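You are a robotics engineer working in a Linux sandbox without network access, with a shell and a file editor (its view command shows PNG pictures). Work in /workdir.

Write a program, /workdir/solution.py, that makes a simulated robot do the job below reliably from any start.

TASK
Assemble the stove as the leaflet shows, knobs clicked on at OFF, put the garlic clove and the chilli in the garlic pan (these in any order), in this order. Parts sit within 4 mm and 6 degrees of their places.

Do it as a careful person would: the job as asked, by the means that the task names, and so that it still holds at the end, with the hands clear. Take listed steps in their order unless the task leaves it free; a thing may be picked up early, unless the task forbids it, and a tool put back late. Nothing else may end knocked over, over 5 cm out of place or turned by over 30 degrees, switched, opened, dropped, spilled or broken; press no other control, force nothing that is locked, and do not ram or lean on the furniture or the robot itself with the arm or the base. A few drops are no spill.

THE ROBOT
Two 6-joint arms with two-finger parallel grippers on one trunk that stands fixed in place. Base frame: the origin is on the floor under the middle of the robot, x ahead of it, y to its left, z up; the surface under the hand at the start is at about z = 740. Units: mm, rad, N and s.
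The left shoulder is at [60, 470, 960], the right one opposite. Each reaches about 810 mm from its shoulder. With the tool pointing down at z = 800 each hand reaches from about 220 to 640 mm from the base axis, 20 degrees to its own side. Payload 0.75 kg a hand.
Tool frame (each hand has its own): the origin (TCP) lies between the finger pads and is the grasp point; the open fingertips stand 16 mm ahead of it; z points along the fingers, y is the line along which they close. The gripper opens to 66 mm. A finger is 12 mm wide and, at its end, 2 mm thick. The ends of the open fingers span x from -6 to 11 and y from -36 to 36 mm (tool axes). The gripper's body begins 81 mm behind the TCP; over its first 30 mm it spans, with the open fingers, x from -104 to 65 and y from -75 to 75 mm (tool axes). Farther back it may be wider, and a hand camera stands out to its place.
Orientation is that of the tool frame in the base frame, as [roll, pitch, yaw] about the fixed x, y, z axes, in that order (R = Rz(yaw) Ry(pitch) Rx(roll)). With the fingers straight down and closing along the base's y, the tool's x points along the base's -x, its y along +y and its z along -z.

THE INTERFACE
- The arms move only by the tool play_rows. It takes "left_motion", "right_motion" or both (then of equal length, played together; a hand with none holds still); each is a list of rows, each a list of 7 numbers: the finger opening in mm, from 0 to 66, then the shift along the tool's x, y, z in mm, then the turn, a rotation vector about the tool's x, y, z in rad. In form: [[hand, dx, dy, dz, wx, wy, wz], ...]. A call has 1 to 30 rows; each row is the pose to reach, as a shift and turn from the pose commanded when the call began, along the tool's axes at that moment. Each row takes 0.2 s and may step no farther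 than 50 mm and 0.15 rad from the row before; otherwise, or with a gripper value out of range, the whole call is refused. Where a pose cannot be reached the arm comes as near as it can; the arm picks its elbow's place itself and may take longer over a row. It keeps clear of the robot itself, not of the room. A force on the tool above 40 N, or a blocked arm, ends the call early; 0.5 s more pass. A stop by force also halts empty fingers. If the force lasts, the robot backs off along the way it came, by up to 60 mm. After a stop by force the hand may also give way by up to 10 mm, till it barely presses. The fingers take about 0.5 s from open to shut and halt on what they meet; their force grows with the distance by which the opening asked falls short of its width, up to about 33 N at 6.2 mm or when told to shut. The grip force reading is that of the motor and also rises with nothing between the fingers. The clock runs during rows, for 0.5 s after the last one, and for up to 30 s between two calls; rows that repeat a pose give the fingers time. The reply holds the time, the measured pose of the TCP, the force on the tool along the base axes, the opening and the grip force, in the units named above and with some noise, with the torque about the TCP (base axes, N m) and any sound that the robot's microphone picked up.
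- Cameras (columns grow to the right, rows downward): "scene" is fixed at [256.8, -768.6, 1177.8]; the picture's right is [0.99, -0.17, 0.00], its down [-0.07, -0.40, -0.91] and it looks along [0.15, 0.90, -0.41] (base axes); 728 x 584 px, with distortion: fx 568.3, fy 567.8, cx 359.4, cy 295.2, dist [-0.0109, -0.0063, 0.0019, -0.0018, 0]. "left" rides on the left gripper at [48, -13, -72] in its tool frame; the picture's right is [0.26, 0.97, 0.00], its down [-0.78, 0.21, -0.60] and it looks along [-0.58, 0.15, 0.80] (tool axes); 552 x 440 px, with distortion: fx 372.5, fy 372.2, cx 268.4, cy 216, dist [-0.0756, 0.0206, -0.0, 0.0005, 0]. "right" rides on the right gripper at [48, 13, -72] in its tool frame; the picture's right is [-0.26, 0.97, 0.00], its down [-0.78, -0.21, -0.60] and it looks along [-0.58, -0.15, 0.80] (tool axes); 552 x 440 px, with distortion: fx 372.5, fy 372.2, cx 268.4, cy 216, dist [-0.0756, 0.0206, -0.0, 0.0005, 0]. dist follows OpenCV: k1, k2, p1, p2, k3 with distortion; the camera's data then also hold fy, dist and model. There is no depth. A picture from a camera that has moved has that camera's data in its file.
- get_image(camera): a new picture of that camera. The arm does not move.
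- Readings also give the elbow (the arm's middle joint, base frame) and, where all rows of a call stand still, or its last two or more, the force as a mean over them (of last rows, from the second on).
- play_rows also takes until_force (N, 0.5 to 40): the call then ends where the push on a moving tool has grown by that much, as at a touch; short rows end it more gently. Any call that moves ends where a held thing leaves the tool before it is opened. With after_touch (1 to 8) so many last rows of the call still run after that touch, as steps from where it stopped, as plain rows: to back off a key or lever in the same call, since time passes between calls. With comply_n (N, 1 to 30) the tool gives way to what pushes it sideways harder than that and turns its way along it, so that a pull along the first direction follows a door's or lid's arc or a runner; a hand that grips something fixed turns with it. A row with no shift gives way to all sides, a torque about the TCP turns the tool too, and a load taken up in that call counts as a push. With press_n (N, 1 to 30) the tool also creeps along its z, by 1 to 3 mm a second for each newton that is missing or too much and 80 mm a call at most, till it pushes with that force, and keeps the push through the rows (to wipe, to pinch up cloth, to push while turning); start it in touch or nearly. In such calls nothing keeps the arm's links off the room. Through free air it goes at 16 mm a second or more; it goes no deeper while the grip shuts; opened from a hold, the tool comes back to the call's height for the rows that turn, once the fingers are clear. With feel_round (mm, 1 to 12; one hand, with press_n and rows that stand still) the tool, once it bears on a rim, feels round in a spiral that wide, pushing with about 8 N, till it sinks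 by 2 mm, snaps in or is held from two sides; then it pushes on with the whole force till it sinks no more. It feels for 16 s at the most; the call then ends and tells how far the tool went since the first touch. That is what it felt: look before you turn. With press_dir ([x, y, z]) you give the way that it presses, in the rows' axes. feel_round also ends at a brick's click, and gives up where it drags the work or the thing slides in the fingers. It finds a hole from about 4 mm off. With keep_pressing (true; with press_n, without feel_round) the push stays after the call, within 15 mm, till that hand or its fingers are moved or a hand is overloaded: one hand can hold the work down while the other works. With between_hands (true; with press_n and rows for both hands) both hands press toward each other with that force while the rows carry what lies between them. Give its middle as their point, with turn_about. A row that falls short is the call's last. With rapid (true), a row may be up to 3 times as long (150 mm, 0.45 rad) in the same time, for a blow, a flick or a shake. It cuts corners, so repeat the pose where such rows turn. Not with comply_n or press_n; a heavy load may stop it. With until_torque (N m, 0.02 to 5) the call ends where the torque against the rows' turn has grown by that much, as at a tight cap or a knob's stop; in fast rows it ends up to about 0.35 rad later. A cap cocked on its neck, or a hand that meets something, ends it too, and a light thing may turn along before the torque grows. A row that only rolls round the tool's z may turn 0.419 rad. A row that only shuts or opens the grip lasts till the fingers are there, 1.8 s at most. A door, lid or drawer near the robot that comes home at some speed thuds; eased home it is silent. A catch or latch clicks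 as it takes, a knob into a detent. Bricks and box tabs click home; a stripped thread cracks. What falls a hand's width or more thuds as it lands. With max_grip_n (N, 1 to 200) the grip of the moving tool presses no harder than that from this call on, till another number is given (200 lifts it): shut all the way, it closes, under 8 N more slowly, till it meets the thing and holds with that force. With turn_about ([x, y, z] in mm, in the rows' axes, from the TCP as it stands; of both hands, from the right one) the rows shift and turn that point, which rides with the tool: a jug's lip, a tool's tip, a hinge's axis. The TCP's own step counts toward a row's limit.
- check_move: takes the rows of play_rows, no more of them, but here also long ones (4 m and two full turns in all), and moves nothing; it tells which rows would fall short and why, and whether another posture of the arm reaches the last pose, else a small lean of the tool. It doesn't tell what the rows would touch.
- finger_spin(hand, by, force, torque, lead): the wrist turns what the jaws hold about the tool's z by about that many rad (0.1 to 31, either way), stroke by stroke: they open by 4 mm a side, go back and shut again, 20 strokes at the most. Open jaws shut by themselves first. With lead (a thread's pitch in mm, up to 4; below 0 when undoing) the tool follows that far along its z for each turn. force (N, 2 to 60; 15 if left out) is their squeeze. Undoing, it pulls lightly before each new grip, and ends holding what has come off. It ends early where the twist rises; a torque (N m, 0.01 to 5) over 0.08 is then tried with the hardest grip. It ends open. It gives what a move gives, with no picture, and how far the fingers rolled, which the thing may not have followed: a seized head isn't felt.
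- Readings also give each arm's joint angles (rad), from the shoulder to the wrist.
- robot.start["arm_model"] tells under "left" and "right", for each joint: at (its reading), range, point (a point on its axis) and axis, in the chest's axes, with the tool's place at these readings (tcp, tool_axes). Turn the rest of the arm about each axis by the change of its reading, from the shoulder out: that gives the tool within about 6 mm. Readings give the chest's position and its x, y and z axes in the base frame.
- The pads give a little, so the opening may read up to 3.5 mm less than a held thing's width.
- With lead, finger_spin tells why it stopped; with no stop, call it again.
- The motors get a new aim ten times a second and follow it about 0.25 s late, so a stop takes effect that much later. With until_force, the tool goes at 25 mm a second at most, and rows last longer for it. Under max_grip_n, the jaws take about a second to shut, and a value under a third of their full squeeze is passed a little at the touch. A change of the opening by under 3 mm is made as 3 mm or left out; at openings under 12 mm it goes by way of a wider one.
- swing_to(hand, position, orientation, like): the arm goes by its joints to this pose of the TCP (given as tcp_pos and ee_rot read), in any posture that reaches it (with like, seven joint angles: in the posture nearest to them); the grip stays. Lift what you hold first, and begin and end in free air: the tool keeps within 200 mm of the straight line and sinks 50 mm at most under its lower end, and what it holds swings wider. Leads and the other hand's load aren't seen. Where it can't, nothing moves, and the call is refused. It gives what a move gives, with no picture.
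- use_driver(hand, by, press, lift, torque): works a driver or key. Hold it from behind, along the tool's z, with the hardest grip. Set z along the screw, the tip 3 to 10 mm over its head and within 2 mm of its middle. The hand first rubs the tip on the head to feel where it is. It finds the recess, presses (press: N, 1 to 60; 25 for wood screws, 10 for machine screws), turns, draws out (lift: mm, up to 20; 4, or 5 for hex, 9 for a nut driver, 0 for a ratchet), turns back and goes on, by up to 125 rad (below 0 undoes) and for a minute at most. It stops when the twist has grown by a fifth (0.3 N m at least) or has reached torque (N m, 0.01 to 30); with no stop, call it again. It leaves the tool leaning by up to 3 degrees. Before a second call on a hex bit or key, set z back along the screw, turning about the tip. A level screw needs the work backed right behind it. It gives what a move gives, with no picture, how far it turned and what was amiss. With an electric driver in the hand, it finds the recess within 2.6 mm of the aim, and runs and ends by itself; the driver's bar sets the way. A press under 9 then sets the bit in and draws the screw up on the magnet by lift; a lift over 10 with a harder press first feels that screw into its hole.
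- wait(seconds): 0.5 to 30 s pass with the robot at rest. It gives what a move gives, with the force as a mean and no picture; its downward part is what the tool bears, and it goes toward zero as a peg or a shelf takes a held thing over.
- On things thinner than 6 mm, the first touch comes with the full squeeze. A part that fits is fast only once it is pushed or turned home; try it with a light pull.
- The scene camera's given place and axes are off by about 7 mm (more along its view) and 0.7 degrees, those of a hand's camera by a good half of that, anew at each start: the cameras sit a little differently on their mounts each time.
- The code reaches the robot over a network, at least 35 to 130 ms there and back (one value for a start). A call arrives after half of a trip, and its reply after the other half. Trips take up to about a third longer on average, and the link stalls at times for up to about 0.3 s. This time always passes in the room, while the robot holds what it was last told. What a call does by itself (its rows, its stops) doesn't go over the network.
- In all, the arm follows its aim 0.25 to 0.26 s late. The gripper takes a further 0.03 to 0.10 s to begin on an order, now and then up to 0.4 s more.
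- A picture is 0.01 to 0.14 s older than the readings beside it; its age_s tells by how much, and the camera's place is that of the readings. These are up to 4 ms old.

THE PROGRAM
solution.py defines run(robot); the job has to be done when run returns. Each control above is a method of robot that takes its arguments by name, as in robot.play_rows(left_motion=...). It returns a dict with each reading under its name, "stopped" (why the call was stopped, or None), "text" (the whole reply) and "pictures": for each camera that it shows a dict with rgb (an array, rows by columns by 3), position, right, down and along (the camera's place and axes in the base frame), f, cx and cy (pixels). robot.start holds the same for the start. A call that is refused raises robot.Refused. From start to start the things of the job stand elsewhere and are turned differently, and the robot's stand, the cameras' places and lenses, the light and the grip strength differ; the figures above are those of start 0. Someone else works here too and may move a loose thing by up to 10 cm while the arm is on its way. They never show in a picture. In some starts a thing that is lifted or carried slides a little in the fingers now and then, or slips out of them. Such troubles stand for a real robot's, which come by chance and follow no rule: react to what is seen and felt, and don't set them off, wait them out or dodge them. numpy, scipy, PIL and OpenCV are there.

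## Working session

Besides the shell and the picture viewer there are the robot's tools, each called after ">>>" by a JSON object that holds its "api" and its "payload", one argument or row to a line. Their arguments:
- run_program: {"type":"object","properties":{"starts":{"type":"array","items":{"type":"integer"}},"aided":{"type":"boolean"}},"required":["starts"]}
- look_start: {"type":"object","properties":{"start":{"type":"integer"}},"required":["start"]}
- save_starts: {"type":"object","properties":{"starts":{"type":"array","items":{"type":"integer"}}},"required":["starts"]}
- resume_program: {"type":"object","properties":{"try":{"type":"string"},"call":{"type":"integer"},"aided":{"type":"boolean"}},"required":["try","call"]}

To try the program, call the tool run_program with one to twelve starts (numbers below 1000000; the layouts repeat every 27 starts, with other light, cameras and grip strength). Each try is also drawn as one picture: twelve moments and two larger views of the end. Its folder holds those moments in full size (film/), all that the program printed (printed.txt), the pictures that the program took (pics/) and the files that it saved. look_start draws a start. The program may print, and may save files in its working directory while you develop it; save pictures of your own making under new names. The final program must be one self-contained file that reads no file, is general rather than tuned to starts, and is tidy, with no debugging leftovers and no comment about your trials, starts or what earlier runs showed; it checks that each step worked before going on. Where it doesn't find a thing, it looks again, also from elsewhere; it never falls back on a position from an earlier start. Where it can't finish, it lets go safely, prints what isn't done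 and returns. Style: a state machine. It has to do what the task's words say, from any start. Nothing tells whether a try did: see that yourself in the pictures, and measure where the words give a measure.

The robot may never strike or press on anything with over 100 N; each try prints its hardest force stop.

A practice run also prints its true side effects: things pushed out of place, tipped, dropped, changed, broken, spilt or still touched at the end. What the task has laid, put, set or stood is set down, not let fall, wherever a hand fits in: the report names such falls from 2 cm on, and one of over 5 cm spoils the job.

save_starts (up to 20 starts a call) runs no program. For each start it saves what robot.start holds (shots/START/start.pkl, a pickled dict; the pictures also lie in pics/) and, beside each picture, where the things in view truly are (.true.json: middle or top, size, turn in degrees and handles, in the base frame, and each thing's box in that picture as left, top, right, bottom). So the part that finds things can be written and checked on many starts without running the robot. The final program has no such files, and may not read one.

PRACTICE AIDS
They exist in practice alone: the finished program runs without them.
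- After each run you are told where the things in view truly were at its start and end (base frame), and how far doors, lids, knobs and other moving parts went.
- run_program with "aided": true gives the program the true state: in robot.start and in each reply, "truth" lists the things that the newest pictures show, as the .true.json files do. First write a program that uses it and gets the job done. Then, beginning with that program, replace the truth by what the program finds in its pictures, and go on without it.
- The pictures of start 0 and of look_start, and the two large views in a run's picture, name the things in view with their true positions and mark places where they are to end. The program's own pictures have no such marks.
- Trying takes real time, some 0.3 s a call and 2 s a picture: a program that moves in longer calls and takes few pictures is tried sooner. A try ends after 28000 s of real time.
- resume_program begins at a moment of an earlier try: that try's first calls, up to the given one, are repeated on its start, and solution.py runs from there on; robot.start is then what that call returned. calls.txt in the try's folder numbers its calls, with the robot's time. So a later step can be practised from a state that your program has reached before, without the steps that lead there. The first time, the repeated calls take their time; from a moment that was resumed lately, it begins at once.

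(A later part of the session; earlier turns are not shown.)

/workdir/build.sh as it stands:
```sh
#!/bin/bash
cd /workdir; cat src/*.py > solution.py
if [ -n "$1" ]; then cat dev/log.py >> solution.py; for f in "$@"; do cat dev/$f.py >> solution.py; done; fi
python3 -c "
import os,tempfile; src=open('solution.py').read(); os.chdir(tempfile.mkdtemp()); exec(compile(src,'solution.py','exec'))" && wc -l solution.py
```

>>> {"api": "run_program", "payload": {
  "starts": [6,101,129,131,139,177,141,212,225,172,38,108],
  "aided": true
}}

```text
start 6: the program ran to its end; ended at 1849 s after 760 calls; force stops 0; side effects: none; picture: runs/052_start6/film.png
truly, at the start (base frame, mm): table stove body middle [385.0, 251.0, 780.0], turned -89.0 degrees; drip bowl middle [580.0, -125.0, 757.0], turned -90.0 degrees; large burner head middle [283.0, -80.0, 766.0], turned -90.0 degrees; large burner cap middle [385.0, -242.0, 749.0], turned -90.0 degrees; pan support middle [553.0, 615.0, 761.0], turned 88.0 degrees; drip bowl middle [408.0, -125.0, 757.0], turned -90.0 degrees; small burner head middle [620.0, -245.0, 766.0], turned -90.0 degrees; small burner cap middle [283.0, -160.0, 749.0], turned -90.0 degrees; pan support middle [351.0, 630.0, 761.0], turned -90.0 degrees; stirring spoon middle [531.0, -308.0, 757.0], turned -90.0 degrees; garlic pan middle [659.0, 187.0, 770.0], turned -93.0 degrees; stove knob middle [283.0, -235.0, 756.0], turned -65.0 degrees; stove knob middle [283.0, -300.0, 756.0], turned -130.0 degrees; garlic clove middle [456.0, -245.0, 753.0], turned -20.0 degrees; pan top [662.0, 251.0, 744.0], turned -93.0 degrees; chilli middle [541.0, -243.0, 752.0], turned 5.0 degrees
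truly, at the end (base frame, mm): table stove body middle [385.0, 251.0, 780.0], turned -89.0 degrees; drip bowl middle [423.0, 124.0, 805.0], turned -103.0 degrees; large burner head middle [419.0, 382.0, 807.0], turned -30.0 degrees; large burner cap middle [419.0, 381.0, 827.0], turned -15.0 degrees; pan support middle [421.0, 121.0, 827.0], turned 1.0 degrees; drip bowl middle [419.0, 379.0, 805.0], turned -32.0 degrees; small burner head middle [423.0, 121.0, 807.0], turned -30.0 degrees; small burner cap middle [423.0, 121.0, 827.0], turned -45.0 degrees; pan support middle [418.0, 382.0, 827.0], turned -89.0 degrees; stirring spoon middle [387.0, 251.0, 816.0], turned -89.0 degrees; garlic pan middle [602.0, 201.0, 779.0], turned -74.0 degrees; stove knob middle [280.0, 380.0, 823.0], turned -89.0 degrees; stove knob middle [283.0, 120.0, 823.0], turned -89.0 degrees; garlic clove middle [456.0, -245.0, 753.0], turned -20.0 degrees; chilli middle [541.0, -243.0, 752.0], turned 5.0 degrees; dishcloth middle [364.0, -553.0, 753.0], its own corners [[505.0, -519.0, 741.0], [445.0, -665.0, 741.0], [249.0, -548.0, 741.0], [300.0, -392.0, 741.0]], 41% lying open
Not done: pan on the small burner; garlic clove in the pan; chilli in the pan

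start 101: the program ran to its end; ended at 1595 s after 759 calls; force stops 0; side effects: none; picture: runs/052_start101/film.png
truly, at the start (base frame, mm): table stove body middle [404.0, 174.0, 780.0], turned -91.0 degrees; drip bowl middle [577.0, -190.0, 757.0], turned -92.0 degrees; large burner head middle [281.0, -137.0, 766.0], turned -92.0 degrees; large burner cap middle [379.0, -302.0, 749.0], turned -92.0 degrees; pan support middle [559.0, 580.0, 761.0], turned -90.0 degrees; drip bowl middle [405.0, -186.0, 757.0], turned -92.0 degrees; small burner head middle [614.0, -311.0, 766.0], turned -92.0 degrees; small burner cap middle [279.0, -217.0, 749.0], turned -92.0 degrees; pan support middle [351.0, 580.0, 761.0], turned -90.0 degrees; stirring spoon middle [523.0, -372.0, 757.0], turned -92.0 degrees; garlic pan middle [663.0, 113.0, 770.0], turned -93.0 degrees; stove knob middle [277.0, -292.0, 756.0], turned -67.0 degrees; stove knob middle [275.0, -357.0, 756.0], turned -132.0 degrees; garlic clove middle [449.0, -307.0, 753.0], turned -22.0 degrees; pan top [666.0, 177.0, 744.0], turned -93.0 degrees; chilli middle [535.0, -308.0, 752.0], turned 3.0 degrees
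truly, at the end (base frame, mm): table stove body middle [404.0, 174.0, 780.0], turned -91.0 degrees; drip bowl middle [436.0, 46.0, 805.0], turned -61.0 degrees; large burner cap middle [442.0, 303.0, 827.0], turned -17.0 degrees; pan support middle [441.0, 304.0, 827.0], turned -91.0 degrees; drip bowl middle [442.0, 302.0, 805.0], turned -50.0 degrees; small burner head middle [435.0, 43.0, 807.0], turned -51.0 degrees; small burner cap middle [435.0, 43.0, 827.0], turned 177.0 degrees; pan support middle [435.0, 45.0, 827.0], turned 179.0 degrees; stirring spoon middle [403.0, 175.0, 816.0], turned -91.0 degrees; garlic pan middle [398.0, -8.0, 874.0], turned -127.0 degrees; stove knob middle [303.0, 307.0, 823.0], turned -91.0 degrees; stove knob middle [297.0, 47.0, 823.0], turned -91.0 degrees; garlic clove middle [412.0, 43.0, 857.0], turned -87.0 degrees; pan top [436.0, 43.0, 848.0], turned -127.0 degrees; chilli middle [444.0, 25.0, 856.0], turned 30.0 degrees; dishcloth middle [364.0, -603.0, 753.0], its own corners [[505.0, -570.0, 741.0], [444.0, -715.0, 741.0], [248.0, -598.0, 741.0], [300.0, -442.0, 741.0]], 41% lying open
All done.

start 129: the program ran to its end; ended at 1400 s after 736 calls; force stops 0; side effects: none; picture: runs/052_start129/film.png
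truly, at the start (base frame, mm): table stove body middle [407.0, 200.0, 780.0], turned -92.0 degrees; drip bowl middle [630.0, -194.0, 757.0], turned -93.0 degrees; large burner head middle [336.0, -131.0, 766.0], turned -93.0 degrees; large burner cap middle [428.0, -299.0, 749.0], turned -93.0 degrees; pan support middle [597.0, 580.0, 761.0], turned -92.0 degrees; drip bowl middle [458.0, -184.0, 757.0], turned -93.0 degrees; small burner head middle [663.0, -316.0, 766.0], turned -93.0 degrees; small burner cap middle [331.0, -211.0, 749.0], turned -93.0 degrees; pan support middle [389.0, 586.0, 761.0], turned -92.0 degrees; stirring spoon middle [569.0, -374.0, 757.0], turned -93.0 degrees; garlic pan middle [702.0, 163.0, 770.0], turned -95.0 degrees; stove knob middle [327.0, -286.0, 756.0], turned -68.0 degrees; stove knob middle [323.0, -351.0, 756.0], turned -133.0 degrees; garlic clove middle [498.0, -306.0, 753.0], turned -23.0 degrees; pan top [708.0, 227.0, 744.0], turned -95.0 degrees; chilli middle [584.0, -310.0, 752.0], turned 2.0 degrees
truly, at the end (base frame, mm): table stove body middle [407.0, 201.0, 780.0], turned -92.0 degrees; drip bowl middle [438.0, 67.0, 805.0], turned -74.0 degrees; pan support middle [437.0, 70.0, 827.0], turned 178.0 degrees; drip bowl middle [447.0, 327.0, 805.0], turned -35.0 degrees; pan support middle [448.0, 329.0, 827.0], turned -92.0 degrees; stirring spoon middle [407.0, 200.0, 816.0], turned -92.0 degrees; garlic pan middle [397.0, 18.0, 874.0], turned -129.0 degrees; stove knob middle [308.0, 334.0, 823.0], turned -92.0 degrees; stove knob middle [298.0, 75.0, 823.0], turned -92.0 degrees; garlic clove middle [440.0, 90.0, 857.0], turned 4.0 degrees; pan top [437.0, 68.0, 848.0], turned -129.0 degrees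; chilli middle [426.0, 55.0, 856.0], turned -45.0 degrees; dishcloth middle [414.0, -603.0, 753.0], its own corners [[555.0, -570.0, 741.0], [494.0, -715.0, 741.0], [298.0, -598.0, 741.0], [350.0, -442.0, 741.0]], 41% lying open; grate tray middle [493.0, 583.0, 746.0], turned -92.0 degrees; burner parts tray middle [501.0, -252.0, 746.0], turned -93.0 degrees
All done.

start 131: the program ran to its end; ended at 1617 s after 730 calls; force stops 0; side effects: none; picture: runs/052_start131/film.png
truly, at the start (base frame, mm): table stove body middle [437.0, 345.0, 780.0], turned -86.0 degrees; drip bowl middle [631.0, -35.0, 757.0], turned -92.0 degrees; large burner head middle [335.0, 20.0, 766.0], turned -92.0 degrees; large burner cap middle [432.0, -146.0, 749.0], turned -92.0 degrees; pan support middle [609.0, 730.0, 761.0], turned -90.0 degrees; drip bowl middle [459.0, -29.0, 757.0], turned -92.0 degrees; small burner head middle [667.0, -156.0, 766.0], turned -92.0 degrees; small burner cap middle [333.0, -60.0, 749.0], turned -92.0 degrees; pan support middle [401.0, 730.0, 761.0], turned -90.0 degrees; stirring spoon middle [575.0, -216.0, 757.0], turned -92.0 degrees; garlic pan middle [707.0, 249.0, 770.0], turned 89.0 degrees; stove knob middle [330.0, -135.0, 756.0], turned -67.0 degrees; stove knob middle [328.0, -200.0, 756.0], turned -132.0 degrees; garlic clove middle [502.0, -151.0, 753.0], turned -22.0 degrees; pan top [706.0, 185.0, 744.0], turned 89.0 degrees; chilli middle [588.0, -152.0, 752.0], turned 3.0 degrees
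truly, at the end (base frame, mm): table stove body middle [437.0, 345.0, 780.0], turned -86.0 degrees; drip bowl middle [482.0, 220.0, 805.0], turned -29.0 degrees; large burner head middle [462.0, 477.0, 807.0], turned -32.0 degrees; large burner cap middle [463.0, 478.0, 827.0], turned -76.0 degrees; pan support middle [482.0, 218.0, 827.0], turned -175.0 degrees; drip bowl middle [462.0, 475.0, 805.0], turned 179.0 degrees; pan support middle [462.0, 477.0, 827.0], turned -86.0 degrees; stirring spoon middle [437.0, 345.0, 816.0], turned -85.0 degrees; garlic pan middle [449.0, 162.0, 874.0], turned -120.0 degrees; stove knob middle [343.0, 207.0, 823.0], turned -86.0 degrees; stove knob middle [323.0, 466.0, 823.0], turned -86.0 degrees; garlic clove middle [490.0, 233.0, 856.0], turned -22.0 degrees; pan top [481.0, 217.0, 848.0], turned -120.0 degrees; chilli middle [474.0, 204.0, 855.0], turned -26.0 degrees; dishcloth middle [414.0, -453.0, 753.0], its own corners [[555.0, -420.0, 741.0], [494.0, -565.0, 741.0], [298.0, -448.0, 741.0], [350.0, -292.0, 741.0]], 41% lying open; grate tray middle [505.0, 730.0, 746.0], turned -90.0 degrees
All done.

start 139: the program ran to its end; ended at 1536 s after 769 calls; force stops 0; side effects: none; picture: runs/052_start139/film.png
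truly, at the start (base frame, mm): table stove body middle [464.0, 279.0, 780.0], turned -91.0 degrees; drip bowl middle [630.0, -75.0, 757.0], turned -90.0 degrees; large burner head middle [333.0, -30.0, 766.0], turned -90.0 degrees; large burner cap middle [435.0, -192.0, 749.0], turned -90.0 degrees; pan support middle [602.0, 665.0, 761.0], turned -94.0 degrees; drip bowl middle [458.0, -75.0, 757.0], turned -90.0 degrees; small burner head middle [670.0, -195.0, 766.0], turned -90.0 degrees; small burner cap middle [333.0, -110.0, 749.0], turned -90.0 degrees; pan support middle [394.0, 679.0, 761.0], turned -94.0 degrees; stirring spoon middle [581.0, -258.0, 757.0], turned -90.0 degrees; garlic pan middle [710.0, 226.0, 770.0], turned -90.0 degrees; stove knob middle [333.0, -185.0, 756.0], turned -65.0 degrees; stove knob middle [333.0, -250.0, 756.0], turned -130.0 degrees; garlic clove middle [506.0, -195.0, 753.0], turned -20.0 degrees; pan top [710.0, 290.0, 744.0], turned -90.0 degrees; chilli middle [591.0, -194.0, 752.0], turned 5.0 degrees
truly, at the end (base frame, mm): table stove body middle [464.0, 279.0, 780.0], turned -91.0 degrees; drip bowl middle [499.0, 150.0, 805.0], turned -76.0 degrees; large burner head middle [501.0, 408.0, 807.0], turned -45.0 degrees; large burner cap middle [501.0, 408.0, 827.0], turned 179.0 degrees; pan support middle [497.0, 149.0, 827.0], turned 179.0 degrees; drip bowl middle [501.0, 408.0, 805.0], turned -49.0 degrees; small burner head middle [497.0, 148.0, 807.0], turned -45.0 degrees; small burner cap middle [498.0, 148.0, 827.0], turned -58.0 degrees; pan support middle [499.0, 408.0, 827.0], turned -91.0 degrees; stirring spoon middle [464.0, 279.0, 816.0], turned -90.0 degrees; garlic pan middle [458.0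, 97.0, 874.0], turned -127.0 degrees; stove knob middle [361.0, 410.0, 823.0], turned -91.0 degrees; stove knob middle [358.0, 150.0, 823.0], turned -90.0 degrees; garlic clove middle [493.0, 170.0, 857.0], turned 15.0 degrees; pan top [497.0, 148.0, 848.0], turned -127.0 degrees; chilli middle [485.0, 136.0, 856.0], turned -41.0 degrees
All done.

start 177: the program ran to its end; ended at 1460 s after 747 calls; force stops 0; side effects: none; picture: runs/052_start177/film.png
truly, at the start (base frame, mm): table stove body middle [460.0, 276.0, 780.0], turned -91.0 degrees; drip bowl middle [633.0, -109.0, 757.0], turned -90.0 degrees; large burner head middle [336.0, -64.0, 766.0], turned -90.0 degrees; large burner cap middle [438.0, -226.0, 749.0], turned -90.0 degrees; pan support middle [612.0, 678.0, 761.0], turned -92.0 degrees; drip bowl middle [461.0, -109.0, 757.0], turned -90.0 degrees; small burner head middle [673.0, -229.0, 766.0], turned -90.0 degrees; small burner cap middle [336.0, -144.0, 749.0], turned -90.0 degrees; pan support middle [404.0, 687.0, 761.0], turned -92.0 degrees; stirring spoon middle [583.0, -292.0, 757.0], turned -90.0 degrees; garlic pan middle [707.0, 241.0, 770.0], turned -90.0 degrees; stove knob middle [336.0, -219.0, 756.0], turned -65.0 degrees; stove knob middle [336.0, -284.0, 756.0], turned -130.0 degrees; garlic clove middle [508.0, -229.0, 753.0], turned -20.0 degrees; pan top [707.0, 305.0, 744.0], turned -90.0 degrees; chilli middle [594.0, -228.0, 752.0], turned 5.0 degrees
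truly, at the end (base frame, mm): table stove body middle [460.0, 276.0, 780.0], turned -91.0 degrees; drip bowl middle [496.0, 147.0, 805.0], turned -71.0 degrees; large burner head middle [497.0, 406.0, 807.0], turned -30.0 degrees; large burner cap middle [497.0, 405.0, 827.0], turned 180.0 degrees; pan support middle [494.0, 144.0, 827.0], turned 179.0 degrees; drip bowl middle [498.0, 403.0, 805.0], turned -44.0 degrees; small burner head middle [494.0, 145.0, 807.0], turned -30.0 degrees; small burner cap middle [494.0, 144.0, 827.0], turned 165.0 degrees; pan support middle [496.0, 405.0, 827.0], turned -91.0 degrees; stirring spoon middle [460.0, 276.0, 816.0], turned -90.0 degrees; garlic pan middle [455.0, 94.0, 874.0], turned -127.0 degrees; stove knob middle [357.0, 407.0, 823.0], turned -90.0 degrees; stove knob middle [355.0, 147.0, 823.0], turned -91.0 degrees; garlic clove middle [489.0, 166.0, 857.0], turned 17.0 degrees; pan top [493.0, 145.0, 848.0], turned -127.0 degrees; chilli middle [489.0, 129.0, 856.0], turned -29.0 degrees
All done.

start 141: the program ran to its end; ended at 1293 s after 667 calls; force stops 0; side effects: none; picture: runs/052_start141/film.png
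truly, at the start (base frame, mm): table stove body middle [385.0, 251.0, 780.0], turned -89.0 degrees; drip bowl middle [580.0, -125.0, 757.0], turned -90.0 degrees; large burner head middle [283.0, -80.0, 766.0], turned -90.0 degrees; large burner cap middle [385.0, -242.0, 749.0], turned -90.0 degrees; pan support middle [553.0, 615.0, 761.0], turned 88.0 degrees; drip bowl middle [408.0, -125.0, 757.0], turned -90.0 degrees; small burner head middle [620.0, -245.0, 766.0], turned -90.0 degrees; small burner cap middle [283.0, -160.0, 749.0], turned -90.0 degrees; pan support middle [351.0, 630.0, 761.0], turned -90.0 degrees; stirring spoon middle [531.0, -308.0, 757.0], turned -90.0 degrees; garlic pan middle [659.0, 187.0, 770.0], turned -93.0 degrees; stove knob middle [283.0, -235.0, 756.0], turned -65.0 degrees; stove knob middle [283.0, -300.0, 756.0], turned -130.0 degrees; garlic clove middle [456.0, -245.0, 753.0], turned -20.0 degrees; pan top [662.0, 251.0, 744.0], turned -93.0 degrees; chilli middle [541.0, -243.0, 752.0], turned 5.0 degrees
truly, at the end (base frame, mm): table stove body middle [385.0, 251.0, 780.0], turned -89.0 degrees; drip bowl middle [422.0, 124.0, 805.0], turned -61.0 degrees; large burner head middle [419.0, 382.0, 807.0], turned -30.0 degrees; large burner cap middle [420.0, 382.0, 827.0], turned -15.0 degrees; pan support middle [423.0, 122.0, 827.0], turned 1.0 degrees; drip bowl middle [418.0, 379.0, 805.0], turned -31.0 degrees; small burner head middle [423.0, 122.0, 807.0], turned -30.0 degrees; small burner cap middle [423.0, 122.0, 827.0], turned -45.0 degrees; pan support middle [418.0, 382.0, 827.0], turned -89.0 degrees; stirring spoon middle [386.0, 252.0, 816.0], turned -89.0 degrees; garlic pan middle [386.0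, 69.0, 874.0], turned -125.0 degrees; stove knob middle [280.0, 380.0, 823.0], turned -89.0 degrees; stove knob middle [283.0, 120.0, 823.0], turned -89.0 degrees; garlic clove middle [424.0, 144.0, 857.0], turned 5.0 degrees; pan top [422.0, 122.0, 848.0], turned -125.0 degrees; chilli middle [414.0, 104.0, 856.0], turned -28.0 degrees
All done.

start 212: the program ran to its end; ended at 1543 s after 712 calls; force stops 0; side effects: none; picture: runs/052_start212/film.png
truly, at the start (base frame, mm): table stove body middle [437.0, 345.0, 780.0], turned -86.0 degrees; drip bowl middle [631.0, -35.0, 757.0], turned -92.0 degrees; large burner head middle [335.0, 20.0, 766.0], turned -92.0 degrees; large burner cap middle [432.0, -145.0, 749.0], turned -92.0 degrees; pan support middle [609.0, 730.0, 761.0], turned -90.0 degrees; drip bowl middle [459.0, -29.0, 757.0], turned -92.0 degrees; small burner head middle [667.0, -156.0, 766.0], turned -92.0 degrees; small burner cap middle [333.0, -60.0, 749.0], turned -92.0 degrees; pan support middle [401.0, 730.0, 761.0], turned -90.0 degrees; stirring spoon middle [575.0, -216.0, 757.0], turned -92.0 degrees; garlic pan middle [707.0, 249.0, 770.0], turned 89.0 degrees; stove knob middle [330.0, -135.0, 756.0], turned -67.0 degrees; stove knob middle [328.0, -200.0, 756.0], turned -132.0 degrees; garlic clove middle [502.0, -151.0, 753.0], turned -22.0 degrees; pan top [706.0, 185.0, 744.0], turned 89.0 degrees; chilli middle [588.0, -152.0, 752.0], turned 3.0 degrees
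truly, at the end (base frame, mm): table stove body middle [437.0, 345.0, 780.0], turned -86.0 degrees; drip bowl middle [484.0, 219.0, 805.0], turned -33.0 degrees; large burner head middle [462.0, 477.0, 807.0], turned -33.0 degrees; large burner cap middle [462.0, 477.0, 827.0], turned -76.0 degrees; pan support middle [483.0, 217.0, 827.0], turned -176.0 degrees; drip bowl middle [461.0, 475.0, 805.0], turned 178.0 degrees; pan support middle [462.0, 476.0, 827.0], turned -85.0 degrees; stirring spoon middle [438.0, 345.0, 816.0], turned -85.0 degrees; garlic pan middle [448.0, 163.0, 874.0], turned -122.0 degrees; stove knob middle [343.0, 207.0, 823.0], turned -85.0 degrees; stove knob middle [323.0, 466.0, 823.0], turned -86.0 degrees; garlic clove middle [477.0, 199.0, 857.0], turned -17.0 degrees; pan top [482.0, 217.0, 848.0], turned -122.0 degrees; chilli middle [494.0, 242.0, 855.0], turned -21.0 degrees; dishcloth middle [414.0, -453.0, 753.0], its own corners [[555.0, -419.0, 741.0], [495.0, -564.0, 741.0], [299.0, -448.0, 741.0], [350.0, -292.0, 741.0]], 41% lying open; grate tray middle [505.0, 730.0, 746.0], turned -90.0 degrees
All done.

start 225: the program ran to its end; ended at 1828 s after 846 calls; force stops 0; side effects: none; picture: runs/052_start225/film.png
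truly, at the start (base frame, mm): table stove body middle [443.0, 282.0, 780.0], turned -86.0 degrees; drip bowl middle [627.0, -76.0, 757.0], turned -89.0 degrees; large burner head middle [330.0, -33.0, 766.0], turned -89.0 degrees; large burner cap middle [433.0, -194.0, 749.0], turned -89.0 degrees; pan support middle [604.0, 684.0, 761.0], turned -88.0 degrees; drip bowl middle [455.0, -77.0, 757.0], turned -89.0 degrees; small burner head middle [669.0, -195.0, 766.0], turned -89.0 degrees; small burner cap middle [331.0, -113.0, 749.0], turned -89.0 degrees; pan support middle [396.0, 675.0, 761.0], turned -88.0 degrees; stirring spoon middle [580.0, -259.0, 757.0], turned -89.0 degrees; garlic pan middle [710.0, 226.0, 770.0], turned -90.0 degrees; stove knob middle [331.0, -188.0, 756.0], turned -64.0 degrees; stove knob middle [332.0, -253.0, 756.0], turned -129.0 degrees; garlic clove middle [504.0, -197.0, 753.0], turned -19.0 degrees; pan top [710.0, 290.0, 744.0], turned -90.0 degrees; chilli middle [589.0, -195.0, 752.0], turned 6.0 degrees
truly, at the end (base frame, mm): table stove body middle [443.0, 282.0, 780.0], turned -86.0 degrees; drip bowl middle [487.0, 156.0, 805.0], turned -76.0 degrees; large burner head middle [469.0, 414.0, 807.0], turned -50.0 degrees; large burner cap middle [469.0, 414.0, 827.0], turned -26.0 degrees; pan support middle [487.0, 154.0, 827.0], turned -176.0 degrees; drip bowl middle [468.0, 412.0, 805.0], turned -45.0 degrees; small burner head middle [489.0, 154.0, 807.0], turned -99.0 degrees; pan support middle [468.0, 413.0, 827.0], turned -86.0 degrees; stirring spoon middle [445.0, 282.0, 816.0], turned -85.0 degrees; garlic pan middle [455.0, 100.0, 874.0], turned -120.0 degrees; stove knob middle [330.0, 404.0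, 823.0], turned -86.0 degrees; stove knob middle [350.0, 144.0, 823.0], turned -86.0 degrees; garlic clove middle [478.0, 171.0, 857.0], turned 38.0 degrees; pan top [487.0, 156.0, 848.0], turned -120.0 degrees; chilli middle [505.0, 136.0, 856.0], turned 41.0 degrees; dishcloth middle [414.0, -503.0, 753.0], its own corners [[555.0, -470.0, 741.0], [494.0, -615.0, 741.0], [298.0, -498.0, 741.0], [350.0, -342.0, 741.0]], 41% lying open
All done.

start 172: the program ran to its end; ended at 1675 s after 795 calls; force stops 0; side effects: none; picture: runs/052_start172/film.png
truly, at the start (base frame, mm): table stove body middle [408.0, 325.0, 780.0], turned -91.0 degrees; drip bowl middle [580.0, -25.0, 757.0], turned -90.0 degrees; large burner head middle [283.0, 20.0, 766.0], turned -90.0 degrees; large burner cap middle [385.0, -142.0, 749.0], turned -90.0 degrees; pan support middle [552.0, 701.0, 761.0], turned -91.0 degrees; drip bowl middle [408.0, -25.0, 757.0], turned -90.0 degrees; small burner head middle [620.0, -145.0, 766.0], turned -90.0 degrees; pan support middle [344.0, 705.0, 761.0], turned -91.0 degrees; stirring spoon middle [531.0, -208.0, 757.0], turned -90.0 degrees; garlic pan middle [665.0, 241.0, 770.0], turned -89.0 degrees; stove knob middle [283.0, -135.0, 756.0], turned -65.0 degrees; stove knob middle [283.0, -200.0, 756.0], turned -130.0 degrees; garlic clove middle [456.0, -145.0, 753.0], turned -20.0 degrees; pan top [664.0, 305.0, 744.0], turned -89.0 degrees; chilli middle [541.0, -144.0, 752.0], turned 5.0 degrees; burner parts tray middle [455.0, -90.0, 746.0], turned -90.0 degrees
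truly, at the end (base frame, mm): table stove body middle [408.0, 325.0, 780.0], turned -91.0 degrees; drip bowl middle [443.0, 196.0, 805.0], turned -72.0 degrees; large burner head middle [444.0, 454.0, 807.0], turned -30.0 degrees; large burner cap middle [444.0, 454.0, 827.0], turned -75.0 degrees; pan support middle [442.0, 194.0, 827.0], turned 179.0 degrees; drip bowl middle [445.0, 453.0, 805.0], turned -32.0 degrees; small burner head middle [442.0, 195.0, 807.0], turned -30.0 degrees; small burner cap middle [442.0, 194.0, 827.0], turned -56.0 degrees; pan support middle [444.0, 455.0, 827.0], turned -91.0 degrees; stirring spoon middle [409.0, 325.0, 816.0], turned -90.0 degrees; garlic pan middle [402.0, 142.0, 874.0], turned -125.0 degrees; stove knob middle [302.0, 196.0, 823.0], turned -90.0 degrees; stove knob middle [305.0, 456.0, 823.0], turned -91.0 degrees; garlic clove middle [426.0, 204.0, 857.0], turned -117.0 degrees; pan top [439.0, 194.0, 848.0], turned -125.0 degrees; chilli middle [459.0, 184.0, 855.0], turned -117.0 degrees
All done.

start 38: the program ran to its end; ended at 1586 s after 794 calls; force stops 0; side effects: none; picture: runs/052_start38/film.png
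truly, at the start (base frame, mm): table stove body middle [429.0, 275.0, 780.0], turned -91.0 degrees; drip bowl middle [630.0, -75.0, 757.0], turned -90.0 degrees; large burner head middle [333.0, -30.0, 766.0], turned -90.0 degrees; large burner cap middle [435.0, -192.0, 749.0], turned -90.0 degrees; pan support middle [611.0, 653.0, 761.0], turned -92.0 degrees; drip bowl middle [458.0, -75.0, 757.0], turned -90.0 degrees; small burner head middle [670.0, -195.0, 766.0], turned -90.0 degrees; small burner cap middle [333.0, -110.0, 749.0], turned -90.0 degrees; pan support middle [403.0, 661.0, 761.0], turned -92.0 degrees; stirring spoon middle [581.0, -258.0, 757.0], turned -90.0 degrees; garlic pan middle [708.0, 214.0, 770.0], turned -91.0 degrees; stove knob middle [333.0, -185.0, 756.0], turned -65.0 degrees; stove knob middle [333.0, -250.0, 756.0], turned -130.0 degrees; garlic clove middle [506.0, -195.0, 753.0], turned -20.0 degrees; pan top [709.0, 278.0, 744.0], turned -91.0 degrees; chilli middle [591.0, -194.0, 752.0], turned 5.0 degrees
truly, at the end (base frame, mm): table stove body middle [429.0, 275.0, 780.0], turned -91.0 degrees; large burner cap middle [467.0, 405.0, 827.0], turned -161.0 degrees; pan support middle [463.0, 144.0, 827.0], turned 179.0 degrees; drip bowl middle [466.0, 402.0, 805.0], turned -47.0 degrees; pan support middle [466.0, 405.0, 827.0], turned -91.0 degrees; stirring spoon middle [429.0, 274.0, 816.0], turned -91.0 degrees; garlic pan middle [424.0, 94.0, 874.0], turned -125.0 degrees; stove knob middle [323.0, 146.0, 823.0], turned -90.0 degrees; garlic clove middle [457.0, 165.0, 857.0], turned 20.0 degrees; pan top [461.0, 147.0, 848.0], turned -125.0 degrees; chilli middle [462.0, 127.0, 856.0], turned -15.0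 degrees; dishcloth middle [414.0, -503.0, 753.0], its own corners [[555.0, -470.0, 741.0], [494.0, -615.0, 741.0], [298.0, -498.0, 741.0], [350.0, -342.0, 741.0]], 41% lying open; grate tray middle [507.0, 657.0, 746.0], turned -92.0 degrees; burner parts tray middle [505.0, -140.0, 746.0], turned -90.0 degrees; basket middle [720.0, -505.0, 760.0], turned -90.0 degrees
All done.

start 108: the program ran to its end; ended at 1324 s after 701 calls; force stops 0; side effects: none; picture: runs/052_start108/film.png
truly, at the start (base frame, mm): table stove body middle [429.0, 287.0, 780.0], turned -89.0 degrees; drip bowl middle [627.0, -79.0, 757.0], turned -91.0 degrees; large burner head middle [330.0, -31.0, 766.0], turned -91.0 degrees; large burner cap middle [430.0, -194.0, 749.0], turned -91.0 degrees; pan support middle [604.0, 669.0, 761.0], turned -93.0 degrees; drip bowl middle [455.0, -77.0, 757.0], turned -91.0 degrees; small burner head middle [665.0, -200.0, 766.0], turned -91.0 degrees; small burner cap middle [329.0, -111.0, 749.0], turned -91.0 degrees; pan support middle [397.0, 679.0, 761.0], turned -93.0 degrees; stirring spoon middle [575.0, -262.0, 757.0], turned -91.0 degrees; garlic pan middle [717.0, 194.0, 770.0], turned -91.0 degrees; stove knob middle [328.0, -186.0, 756.0], turned -66.0 degrees; stove knob middle [328.0, -251.0, 756.0], turned -131.0 degrees; garlic clove middle [501.0, -198.0, 753.0], turned -21.0 degrees; pan top [717.0, 258.0, 744.0], turned -91.0 degrees; chilli middle [586.0, -198.0, 752.0], turned 4.0 degrees
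truly, at the end (base frame, mm): table stove body middle [429.0, 287.0, 780.0], turned -89.0 degrees; drip bowl middle [468.0, 159.0, 805.0], turned -75.0 degrees; pan support middle [467.0, 158.0, 827.0], turned -179.0 degrees; small burner head middle [467.0, 157.0, 807.0], turned -29.0 degrees; small burner cap middle [467.0, 157.0, 827.0], turned -61.0 degrees; pan support middle [462.0, 416.0, 827.0], turned -89.0 degrees; stirring spoon middle [431.0, 287.0, 816.0], turned -88.0 degrees; garlic pan middle [430.0, 103.0, 874.0], turned -125.0 degrees; garlic clove middle [483.0, 180.0, 856.0], turned -31.0 degrees; pan top [467.0, 156.0, 848.0], turned -125.0 degrees; chilli middle [454.0, 142.0, 856.0], turned -42.0 degrees; dishcloth middle [414.0, -503.0, 753.0], its own corners [[555.0, -469.0, 741.0], [495.0, -614.0, 741.0], [299.0, -498.0, 741.0], [350.0, -342.0, 741.0]], 41% lying open; burner parts tray middle [501.0, -143.0, 746.0], turned -91.0 degrees
All done.
```

```bash
cd /workdir; ./build.sh; for d in $(ls -d runs/* | tail -12); do echo "== $d $(cat $d/printed.txt | head -3)"; grep -h "JUDGE\|STOP\|FAILED\|TRY_AGAIN\|Error" $d/out.txt | cut -c1-150; grep -h -A3 "PLAN pan support" $d/out.txt | grep " load" | sed 's/.*slid/   support slid/' | cut -c1-130; done
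```

```text
2025 solution.py
== runs/052_start101 All done.
  #184 play_rows STOP ['stopped in row 6 (left hand): the held thing left the tool; the commanded pose is now the measured one']
  #205 play_rows STOP ['stopped in row 11 (left hand): the held thing left the tool; the commanded pose is now the measured one']
   CHECK FAILED CENTRE 1.49
   CHECK FAILED CENTRE 1.11
   CHECK FAILED CENTRE 1.18
JUDGE OK worst 2.7 stove [0. 0.] t=1595
   support slid (0.7 0.8 1.0|-0.4 -0.1 0) at (34.2 130.1 838.5|0.2 -0.2 0) T(34 131 855|0 -90) w 3.5
   support slid (0.5 0.9 0.5|-0.2 -0.1 0) at (34.8 -129.9 839.5|0.1 0.0 -90) T(33 -129 857|0 179) w 3.5
== runs/052_start108 All done.
  #474 play_rows STOP ['the left tool went since the first touch: [-0.1, 0.4, -7.6]', 'stopped in row 10 (left hand): it sank and bears again, or is h
   CHECK FAILED CENTRE 1.62
JUDGE OK worst 2.9 stove [0. 0.] t=1324
   support slid (0.2 -3.3 -3.3|0.4 4.6 -0) at (36.1 128.0 834.4|-4.6 0.5 90) T(35 128 851|5 -91) w 3.5
   support slid (0.5 1.5 -0.3|-0.2 -0.3 0) at (32.6 -130.7 837.5|0.1 -0.6 -0) T(33 -131 855|1 -180) w 3.5
== runs/052_start129 All done.
  #502 play_rows STOP ['the right tool went since the first touch: [-0.2, -1.2, -7.8]', 'stopped in row 10 (right hand): it sank and bears again, or i
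   CHECK FAILED CENTRE 1.17
   CHECK FAILED CENTRE 2.07
JUDGE OK worst 2.9 stove [-0.  1.] t=1400
   support slid (1.3 0.0 0.6|0.1 0.5 -0) at (35.8 131.7 838.8|-0.2 0.0 90) T(36 132 856|0 -90) w 3.6
   support slid (-1.6 1.1 -1.4|0.1 -0.0 -0) at (32.2 -131.8 842.0|-0.1 0.4 -91) T(33 -131 859|0 179) w 3.6
== runs/052_start131 All done.
   CHECK FAILED CENTRE 4.09
   CHECK FAILED CENTRE 2.20
  #644 play_rows STOP ['stopped in row 8 (left hand): the held thing left the tool; the commanded pose is now the measured one']
JUDGE OK worst 2.5 stove [ 0. -0.] t=1617
   support slid (-0.1 -4.9 -5.7|0.3 8.8 -0) at (38.0 129.5 831.6|-8.6 0.3 89) T(33 130 848|9 -90) w 3.5
   support slid (0.2 0.1 0.0|-0.1 0.1 0) at (33.8 -134.4 840.7|0.1 0.1 -0) T(35 -133 858|0 -180) w 3.5
== runs/052_start139 All done.
  #286 play_rows STOP ['stopped in row 6 (left hand): the held thing left the tool; the commanded pose is now the measured one']
   CHECK FAILED CENTRE 5.81
   CHECK FAILED CENTRE 4.04
   CHECK FAILED CENTRE 2.28
   CHECK FAILED CENTRE 1.42
JUDGE OK worst 2.8 stove [0. 0.] t=1536
   support slid (0.3 -0.2 -0.2|-0.1 0.4 0) at (34.5 129.3 838.0|-0.0 -0.2 90) T(34 129 855|0 -90) w 3.5
   support slid (0.8 -0.4 0.8|-0.1 0.1 0) at (33.6 -128.2 837.6|-0.1 -0.1 0) T(34 -128 855|0 180) w 3.5
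== runs/052_start141 All done.
  #493 play_rows STOP ['the left tool went since the first touch: [-0.1, 0.6, -7.5]', 'stopped in row 10 (left hand): it sank and bears again, or is h
JUDGE OK worst 2.6 stove [0. 0.] t=1293
   support slid (0.6 0.5 0.1|-0.1 -0.3 0) at (35.2 130.3 839.6|0.3 -0.1 90) T(36 130 857|0 -90) w 3.5
   support slid (0.9 -0.4 1.2|-0.2 0.3 0) at (33.1 -129.1 838.8|-0.1 0.2 -0) T(33 -129 856|0 -1) w 3.5
== runs/052_start172 All done.
  #495 play_rows STOP ['the left tool went since the first touch: [-0.4, 0.9, -9.1]', 'heard: snap', 'stopped in row 10 (left hand): it sank and bears
   CHECK FAILED CENTRE 1.77
  #687 play_rows STOP ['heard: thud', 'stopped in row 18 (left hand): the held thing left the tool; the commanded pose is now the measured one']
JUDGE OK worst 2.8 stove [0. 0.] t=1674
   support slid (-0.5 1.3 1.0|-0.0 -0.7 0) at (35.5 128.6 840.8|0.5 -0.2 90) T(35 129 858|0 -90) w 3.6
   support slid (-0.2 0.8 0.6|-0.2 0.3 0) at (36.6 -133.0 838.4|0.0 0.3 -0) T(36 -132 856|0 180) w 3.6
== runs/052_start177 All done.
   CHECK FAILED CENTRE 3.93
JUDGE OK worst 3.6 stove [ 0. -0.] t=1460
   support slid (0.2 1.5 0.4|0.2 -0.1 0) at (35.4 130.1 837.4|0.3 -0.1 90) T(35 130 854|0 -90) w 3.6
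   support slid (0.1 0.4 -0.1|-0.3 0.0 0) at (34.4 -128.6 837.8|0.3 -0.2 -90) T(35 -128 855|1 180) w 3.6
== runs/052_start212 All done.
  #479 play_rows STOP ['stopped in row 11 (right hand): the held thing left the tool; the commanded pose is now the measured one']
JUDGE OK worst 3.3 stove [ 0. -0.] t=1543
   support slid (-0.7 0.7 0.7|0.1 -0.1 0) at (34.4 128.5 839.2|-0.4 -0.2 90) T(33 128 857|0 -89) w 3.6
   support slid (-0.7 -0.0 0.5|0.0 0.3 0) at (35.4 -129.3 840.1|0.4 -0.4 -0) T(36 -129 857|1 -180) w 3.6
== runs/052_start225 All done.
  #194 play_rows STOP ['stopped in row 2 (left hand): the held thing left the tool; the commanded pose is now the measured one']
  #195 swing_to STOP ['stopped (left hand): the held thing left the tool; the commanded pose is now the measured one']
  #239 play_rows STOP ['stopped in row 11 (left hand): the held thing left the tool; the commanded pose is now the measured one']
   CHECK FAILED CENTRE 1.13
   CHECK FAILED CENTRE 1.09
  #736 play_rows STOP ['stopped in row 7 (left hand): the held thing left the tool; the commanded pose is now the measured one']
JUDGE OK worst 2.3 stove [ 0. -0.] t=1828
   support slid (1.1 -1.0 -3.8|-1.2 0.0 0) at (34.5 130.2 833.3|0.1 -1.1 90) T(33 129 854|0 -90) w 3.6
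   support slid (-0.0 0.6 -2.9|0.0 -2.7 -0) at (33.9 -128.5 836.4|0.2 -2.8 -0) T(35 -129 854|3 -180) w 3.6
== runs/052_start38 All done.
  #343 play_rows STOP ['heard: thud', 'stopped in row 12 (left hand): the held thing left the tool; the commanded pose is now the measured one']
  #379 play_rows STOP ['the left tool went since the first touch: [0.4, 0.5, -2.5]', 'stopped in row 10 (left hand): it sank and bears again, or is he
  #494 play_rows STOP ['stopped in row 9 (right hand): the held thing left the tool; the commanded pose is now the measured one']
   CHECK FAILED CENTRE 3.14
   CHECK FAILED CENTRE 1.32
   CHECK FAILED CENTRE 0.96
JUDGE OK worst 2.8 stove [0. 0.] t=1586
   support slid (0.4 0.4 -0.5|-0.0 0.0 0) at (33.2 128.8 838.3|-0.1 -0.2 90) T(32 130 855|0 -90) w 3.5
   support slid (0.7 -2.2 1.6|-0.1 0.6 0) at (32.2 -131.4 838.9|0.1 0.1 -0) T(33 -130 856|0 180) w 3.5
== runs/052_start6 Not done: pan on the small burner; garlic clove in the pan; chilli in the pan
  #408 play_rows STOP ['stopped in row 6 (left hand): the held thing left the tool; the commanded pose is now the measured one']
  #496 play_rows STOP ['the left tool went since the first touch: [-0.2, 1.0, -9.0]', 'heard: snap', 'stopped in row 10 (left hand): it sank and bears
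  #543 play_rows STOP ['the left tool went since the first touch: [-0.9, 1.0, -8.5]', 'stopped in row 10 (left hand): it sank and bears again, or is h
  #614 play_rows STOP ['stopped in row 3 (left hand): the held thing left the tool; the commanded pose is now the measured one']
JUDGE BAD pan [148. 137. -66.] yaw 50 tilt None; garlic clove [  27. -367. -103.] yaw 0 tilt 0; chilli [ 112. -367. -104.] yaw 0 tilt 0 worst 212.2 st
   support slid (0.1 -1.1 1.2|-0.1 0.2 0) at (33.2 128.9 840.8|0.2 -0.1 90) T(34 129 858|0 -90) w 3.7
   support slid (-0.4 0.0 -0.8|-0.1 -0.0 0) at (33.9 -131.4 838.4|-0.4 0.2 -0) T(34 -131 856|0 -1) w 3.7
```

```bash
cd /workdir; ls; wc -l solution.py src/*.py; cmp solution.py /tmp/solution_v41.py && echo same; ls runs | tail -15; cat build.sh
```

```text
body.py
body1.py
body2.py
build.sh
dev
pics
runs
shots
solution.py
src
start0
tools
view
  2025 solution.py
   148 src/a_geometry.py
   315 src/b_vision.py
    66 src/c_stove.py
   205 src/d_arm.py
   322 src/e_parts.py
   127 src/f_scene.py
    64 src/g_setup.py
   252 src/h_plan.py
   526 src/i_job.py
  4050 total
same
051_start3
051_start5
051_start960
052_start101
052_start108
052_start129
052_start131
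052_start139
052_start141
052_start172
052_start177
052_start212
052_start225
052_start38
052_start6
#!/bin/bash
cd /workdir; cat src/*.py > solution.py
if [ -n "$1" ]; then cat dev/log.py >> solution.py; for f in "$@"; do cat dev/$f.py >> solution.py; done; fi
python3 -c "
import os,tempfile; src=open('solution.py').read(); os.chdir(tempfile.mkdtemp()); exec(compile(src,'solution.py','exec'))" && wc -l solution.py
```

```bash
cd /workdir; grep -n "#6[0-9][0-9]\|#7[0-9][0-9]" runs/052_start6/out.txt | head -5; awk '/#598/{f=1} f' runs/052_start6/out.txt | cut -c1-220 | head -260
```

```text
258:   #601 track d[-0.1  0.   0. ] 1.00 (1.9 -0.5 811.1|0.3 -0.0 1) was (0.1 -0.1 0.0|0.1 0.0 -0) T(2 -0 816|0 -90)
260:#601 PLAN -> State.REVIEW pan on the small burner
261:   #603 track d[0. 0. 0.] 0.94 (36.1 -131.0 809.2|-0.0 0.2 -0) was (0.1 0.1 0.8|0.0 0.0 0) T(36 -131 827|0 0)
262:#602 REVIEW PLAN (36.1 -131.0 809.2|-0.0 0.2 -0)
263:#603 t=1183 PLAN pan on the small burner try 1 left cost 1.9 tilt 29 from (277.0 -4.8 739.7|-0.0 0.1 -94) to (35.0 -130.0 844.0|0.0 0.0 -125) 
```

```bash
cd /workdir; sed -n '263,420p' runs/052_start6/out.txt | cut -c1-240; cat runs/052_start6/printed.txt | tail -5
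```

```text
#603 t=1183 PLAN pan on the small burner try 1 left cost 1.9 tilt 29 from (277.0 -4.8 739.7|-0.0 0.1 -94) to (35.0 -130.0 844.0|0.0 0.0 -125) 
   #605 track d[0. 0. 0.] 0.93 (277.3 -4.6 740.2|-0.2 0.2 -94) was (-0.3 -0.2 -0.5|-0.0 0.1 0) T(277 -5 744| -94)
   #610 grasp CARRY w 3.7 33.3 (-0.5 0.0 0.8|-0.0 -0.2 0)
   #613 load d[0. 0. 0.] 0.75  slid (-6.4 -0.3 -12.5|9.4 5.3 1) at (45.1 -127.3 921.5|-1.3 -10.7 -123) T(127 -63 891| -39) w 3.7
  #614 play_rows STOP ['stopped in row 3 (left hand): the held thing left the tool; the commanded pose is now the measured one']
  #614 blocked [-0.7 -2.   1. ] [ 0.3 -0.   2.6]
#614 bring EXC Stopped()
#615 RECOVER SEEK (33.7 -133.2 904.8|-2.4 -10.2 -126)
  #620 EXAMINE g0 0.86? mid(50 -134 767) lean 0 -> None T(183 7 782| -75)
  #628 EXAMINE g0 0.68? mid(62 -112 770) lean 0 -> None T(183 7 782| -75)
  #636 EXAMINE g1 0.79? mid(37 -142 768) lean 1 -> None T(183 7 782| -75)
  #683 EXAMINE g0 0.88? mid(55 -127 769) lean 0 -> None T(183 7 782| -75)
  #689 EXAMINE g0 0.86? mid(55 -127 768) lean 0 -> None T(183 7 782| -75)
  #700 EXAMINE g1 0.60? mid(43 121 771) lean 2 -> None T(183 7 782| -75)
#618 SEEK FINISH (33.7 -133.2 904.8|-2.4 -10.2 -126)
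JUDGE BAD pan [148. 137. -66.] yaw 50 tilt None; garlic clove [  27. -367. -103.] yaw 0 tilt 0; chilli [ 112. -367. -104.] yaw 0 tilt 0 worst 212.2 stove [0. 0.] t=1849
cpu 516
Not done: pan on the small burner; garlic clove in the pan; chilli in the pan
```

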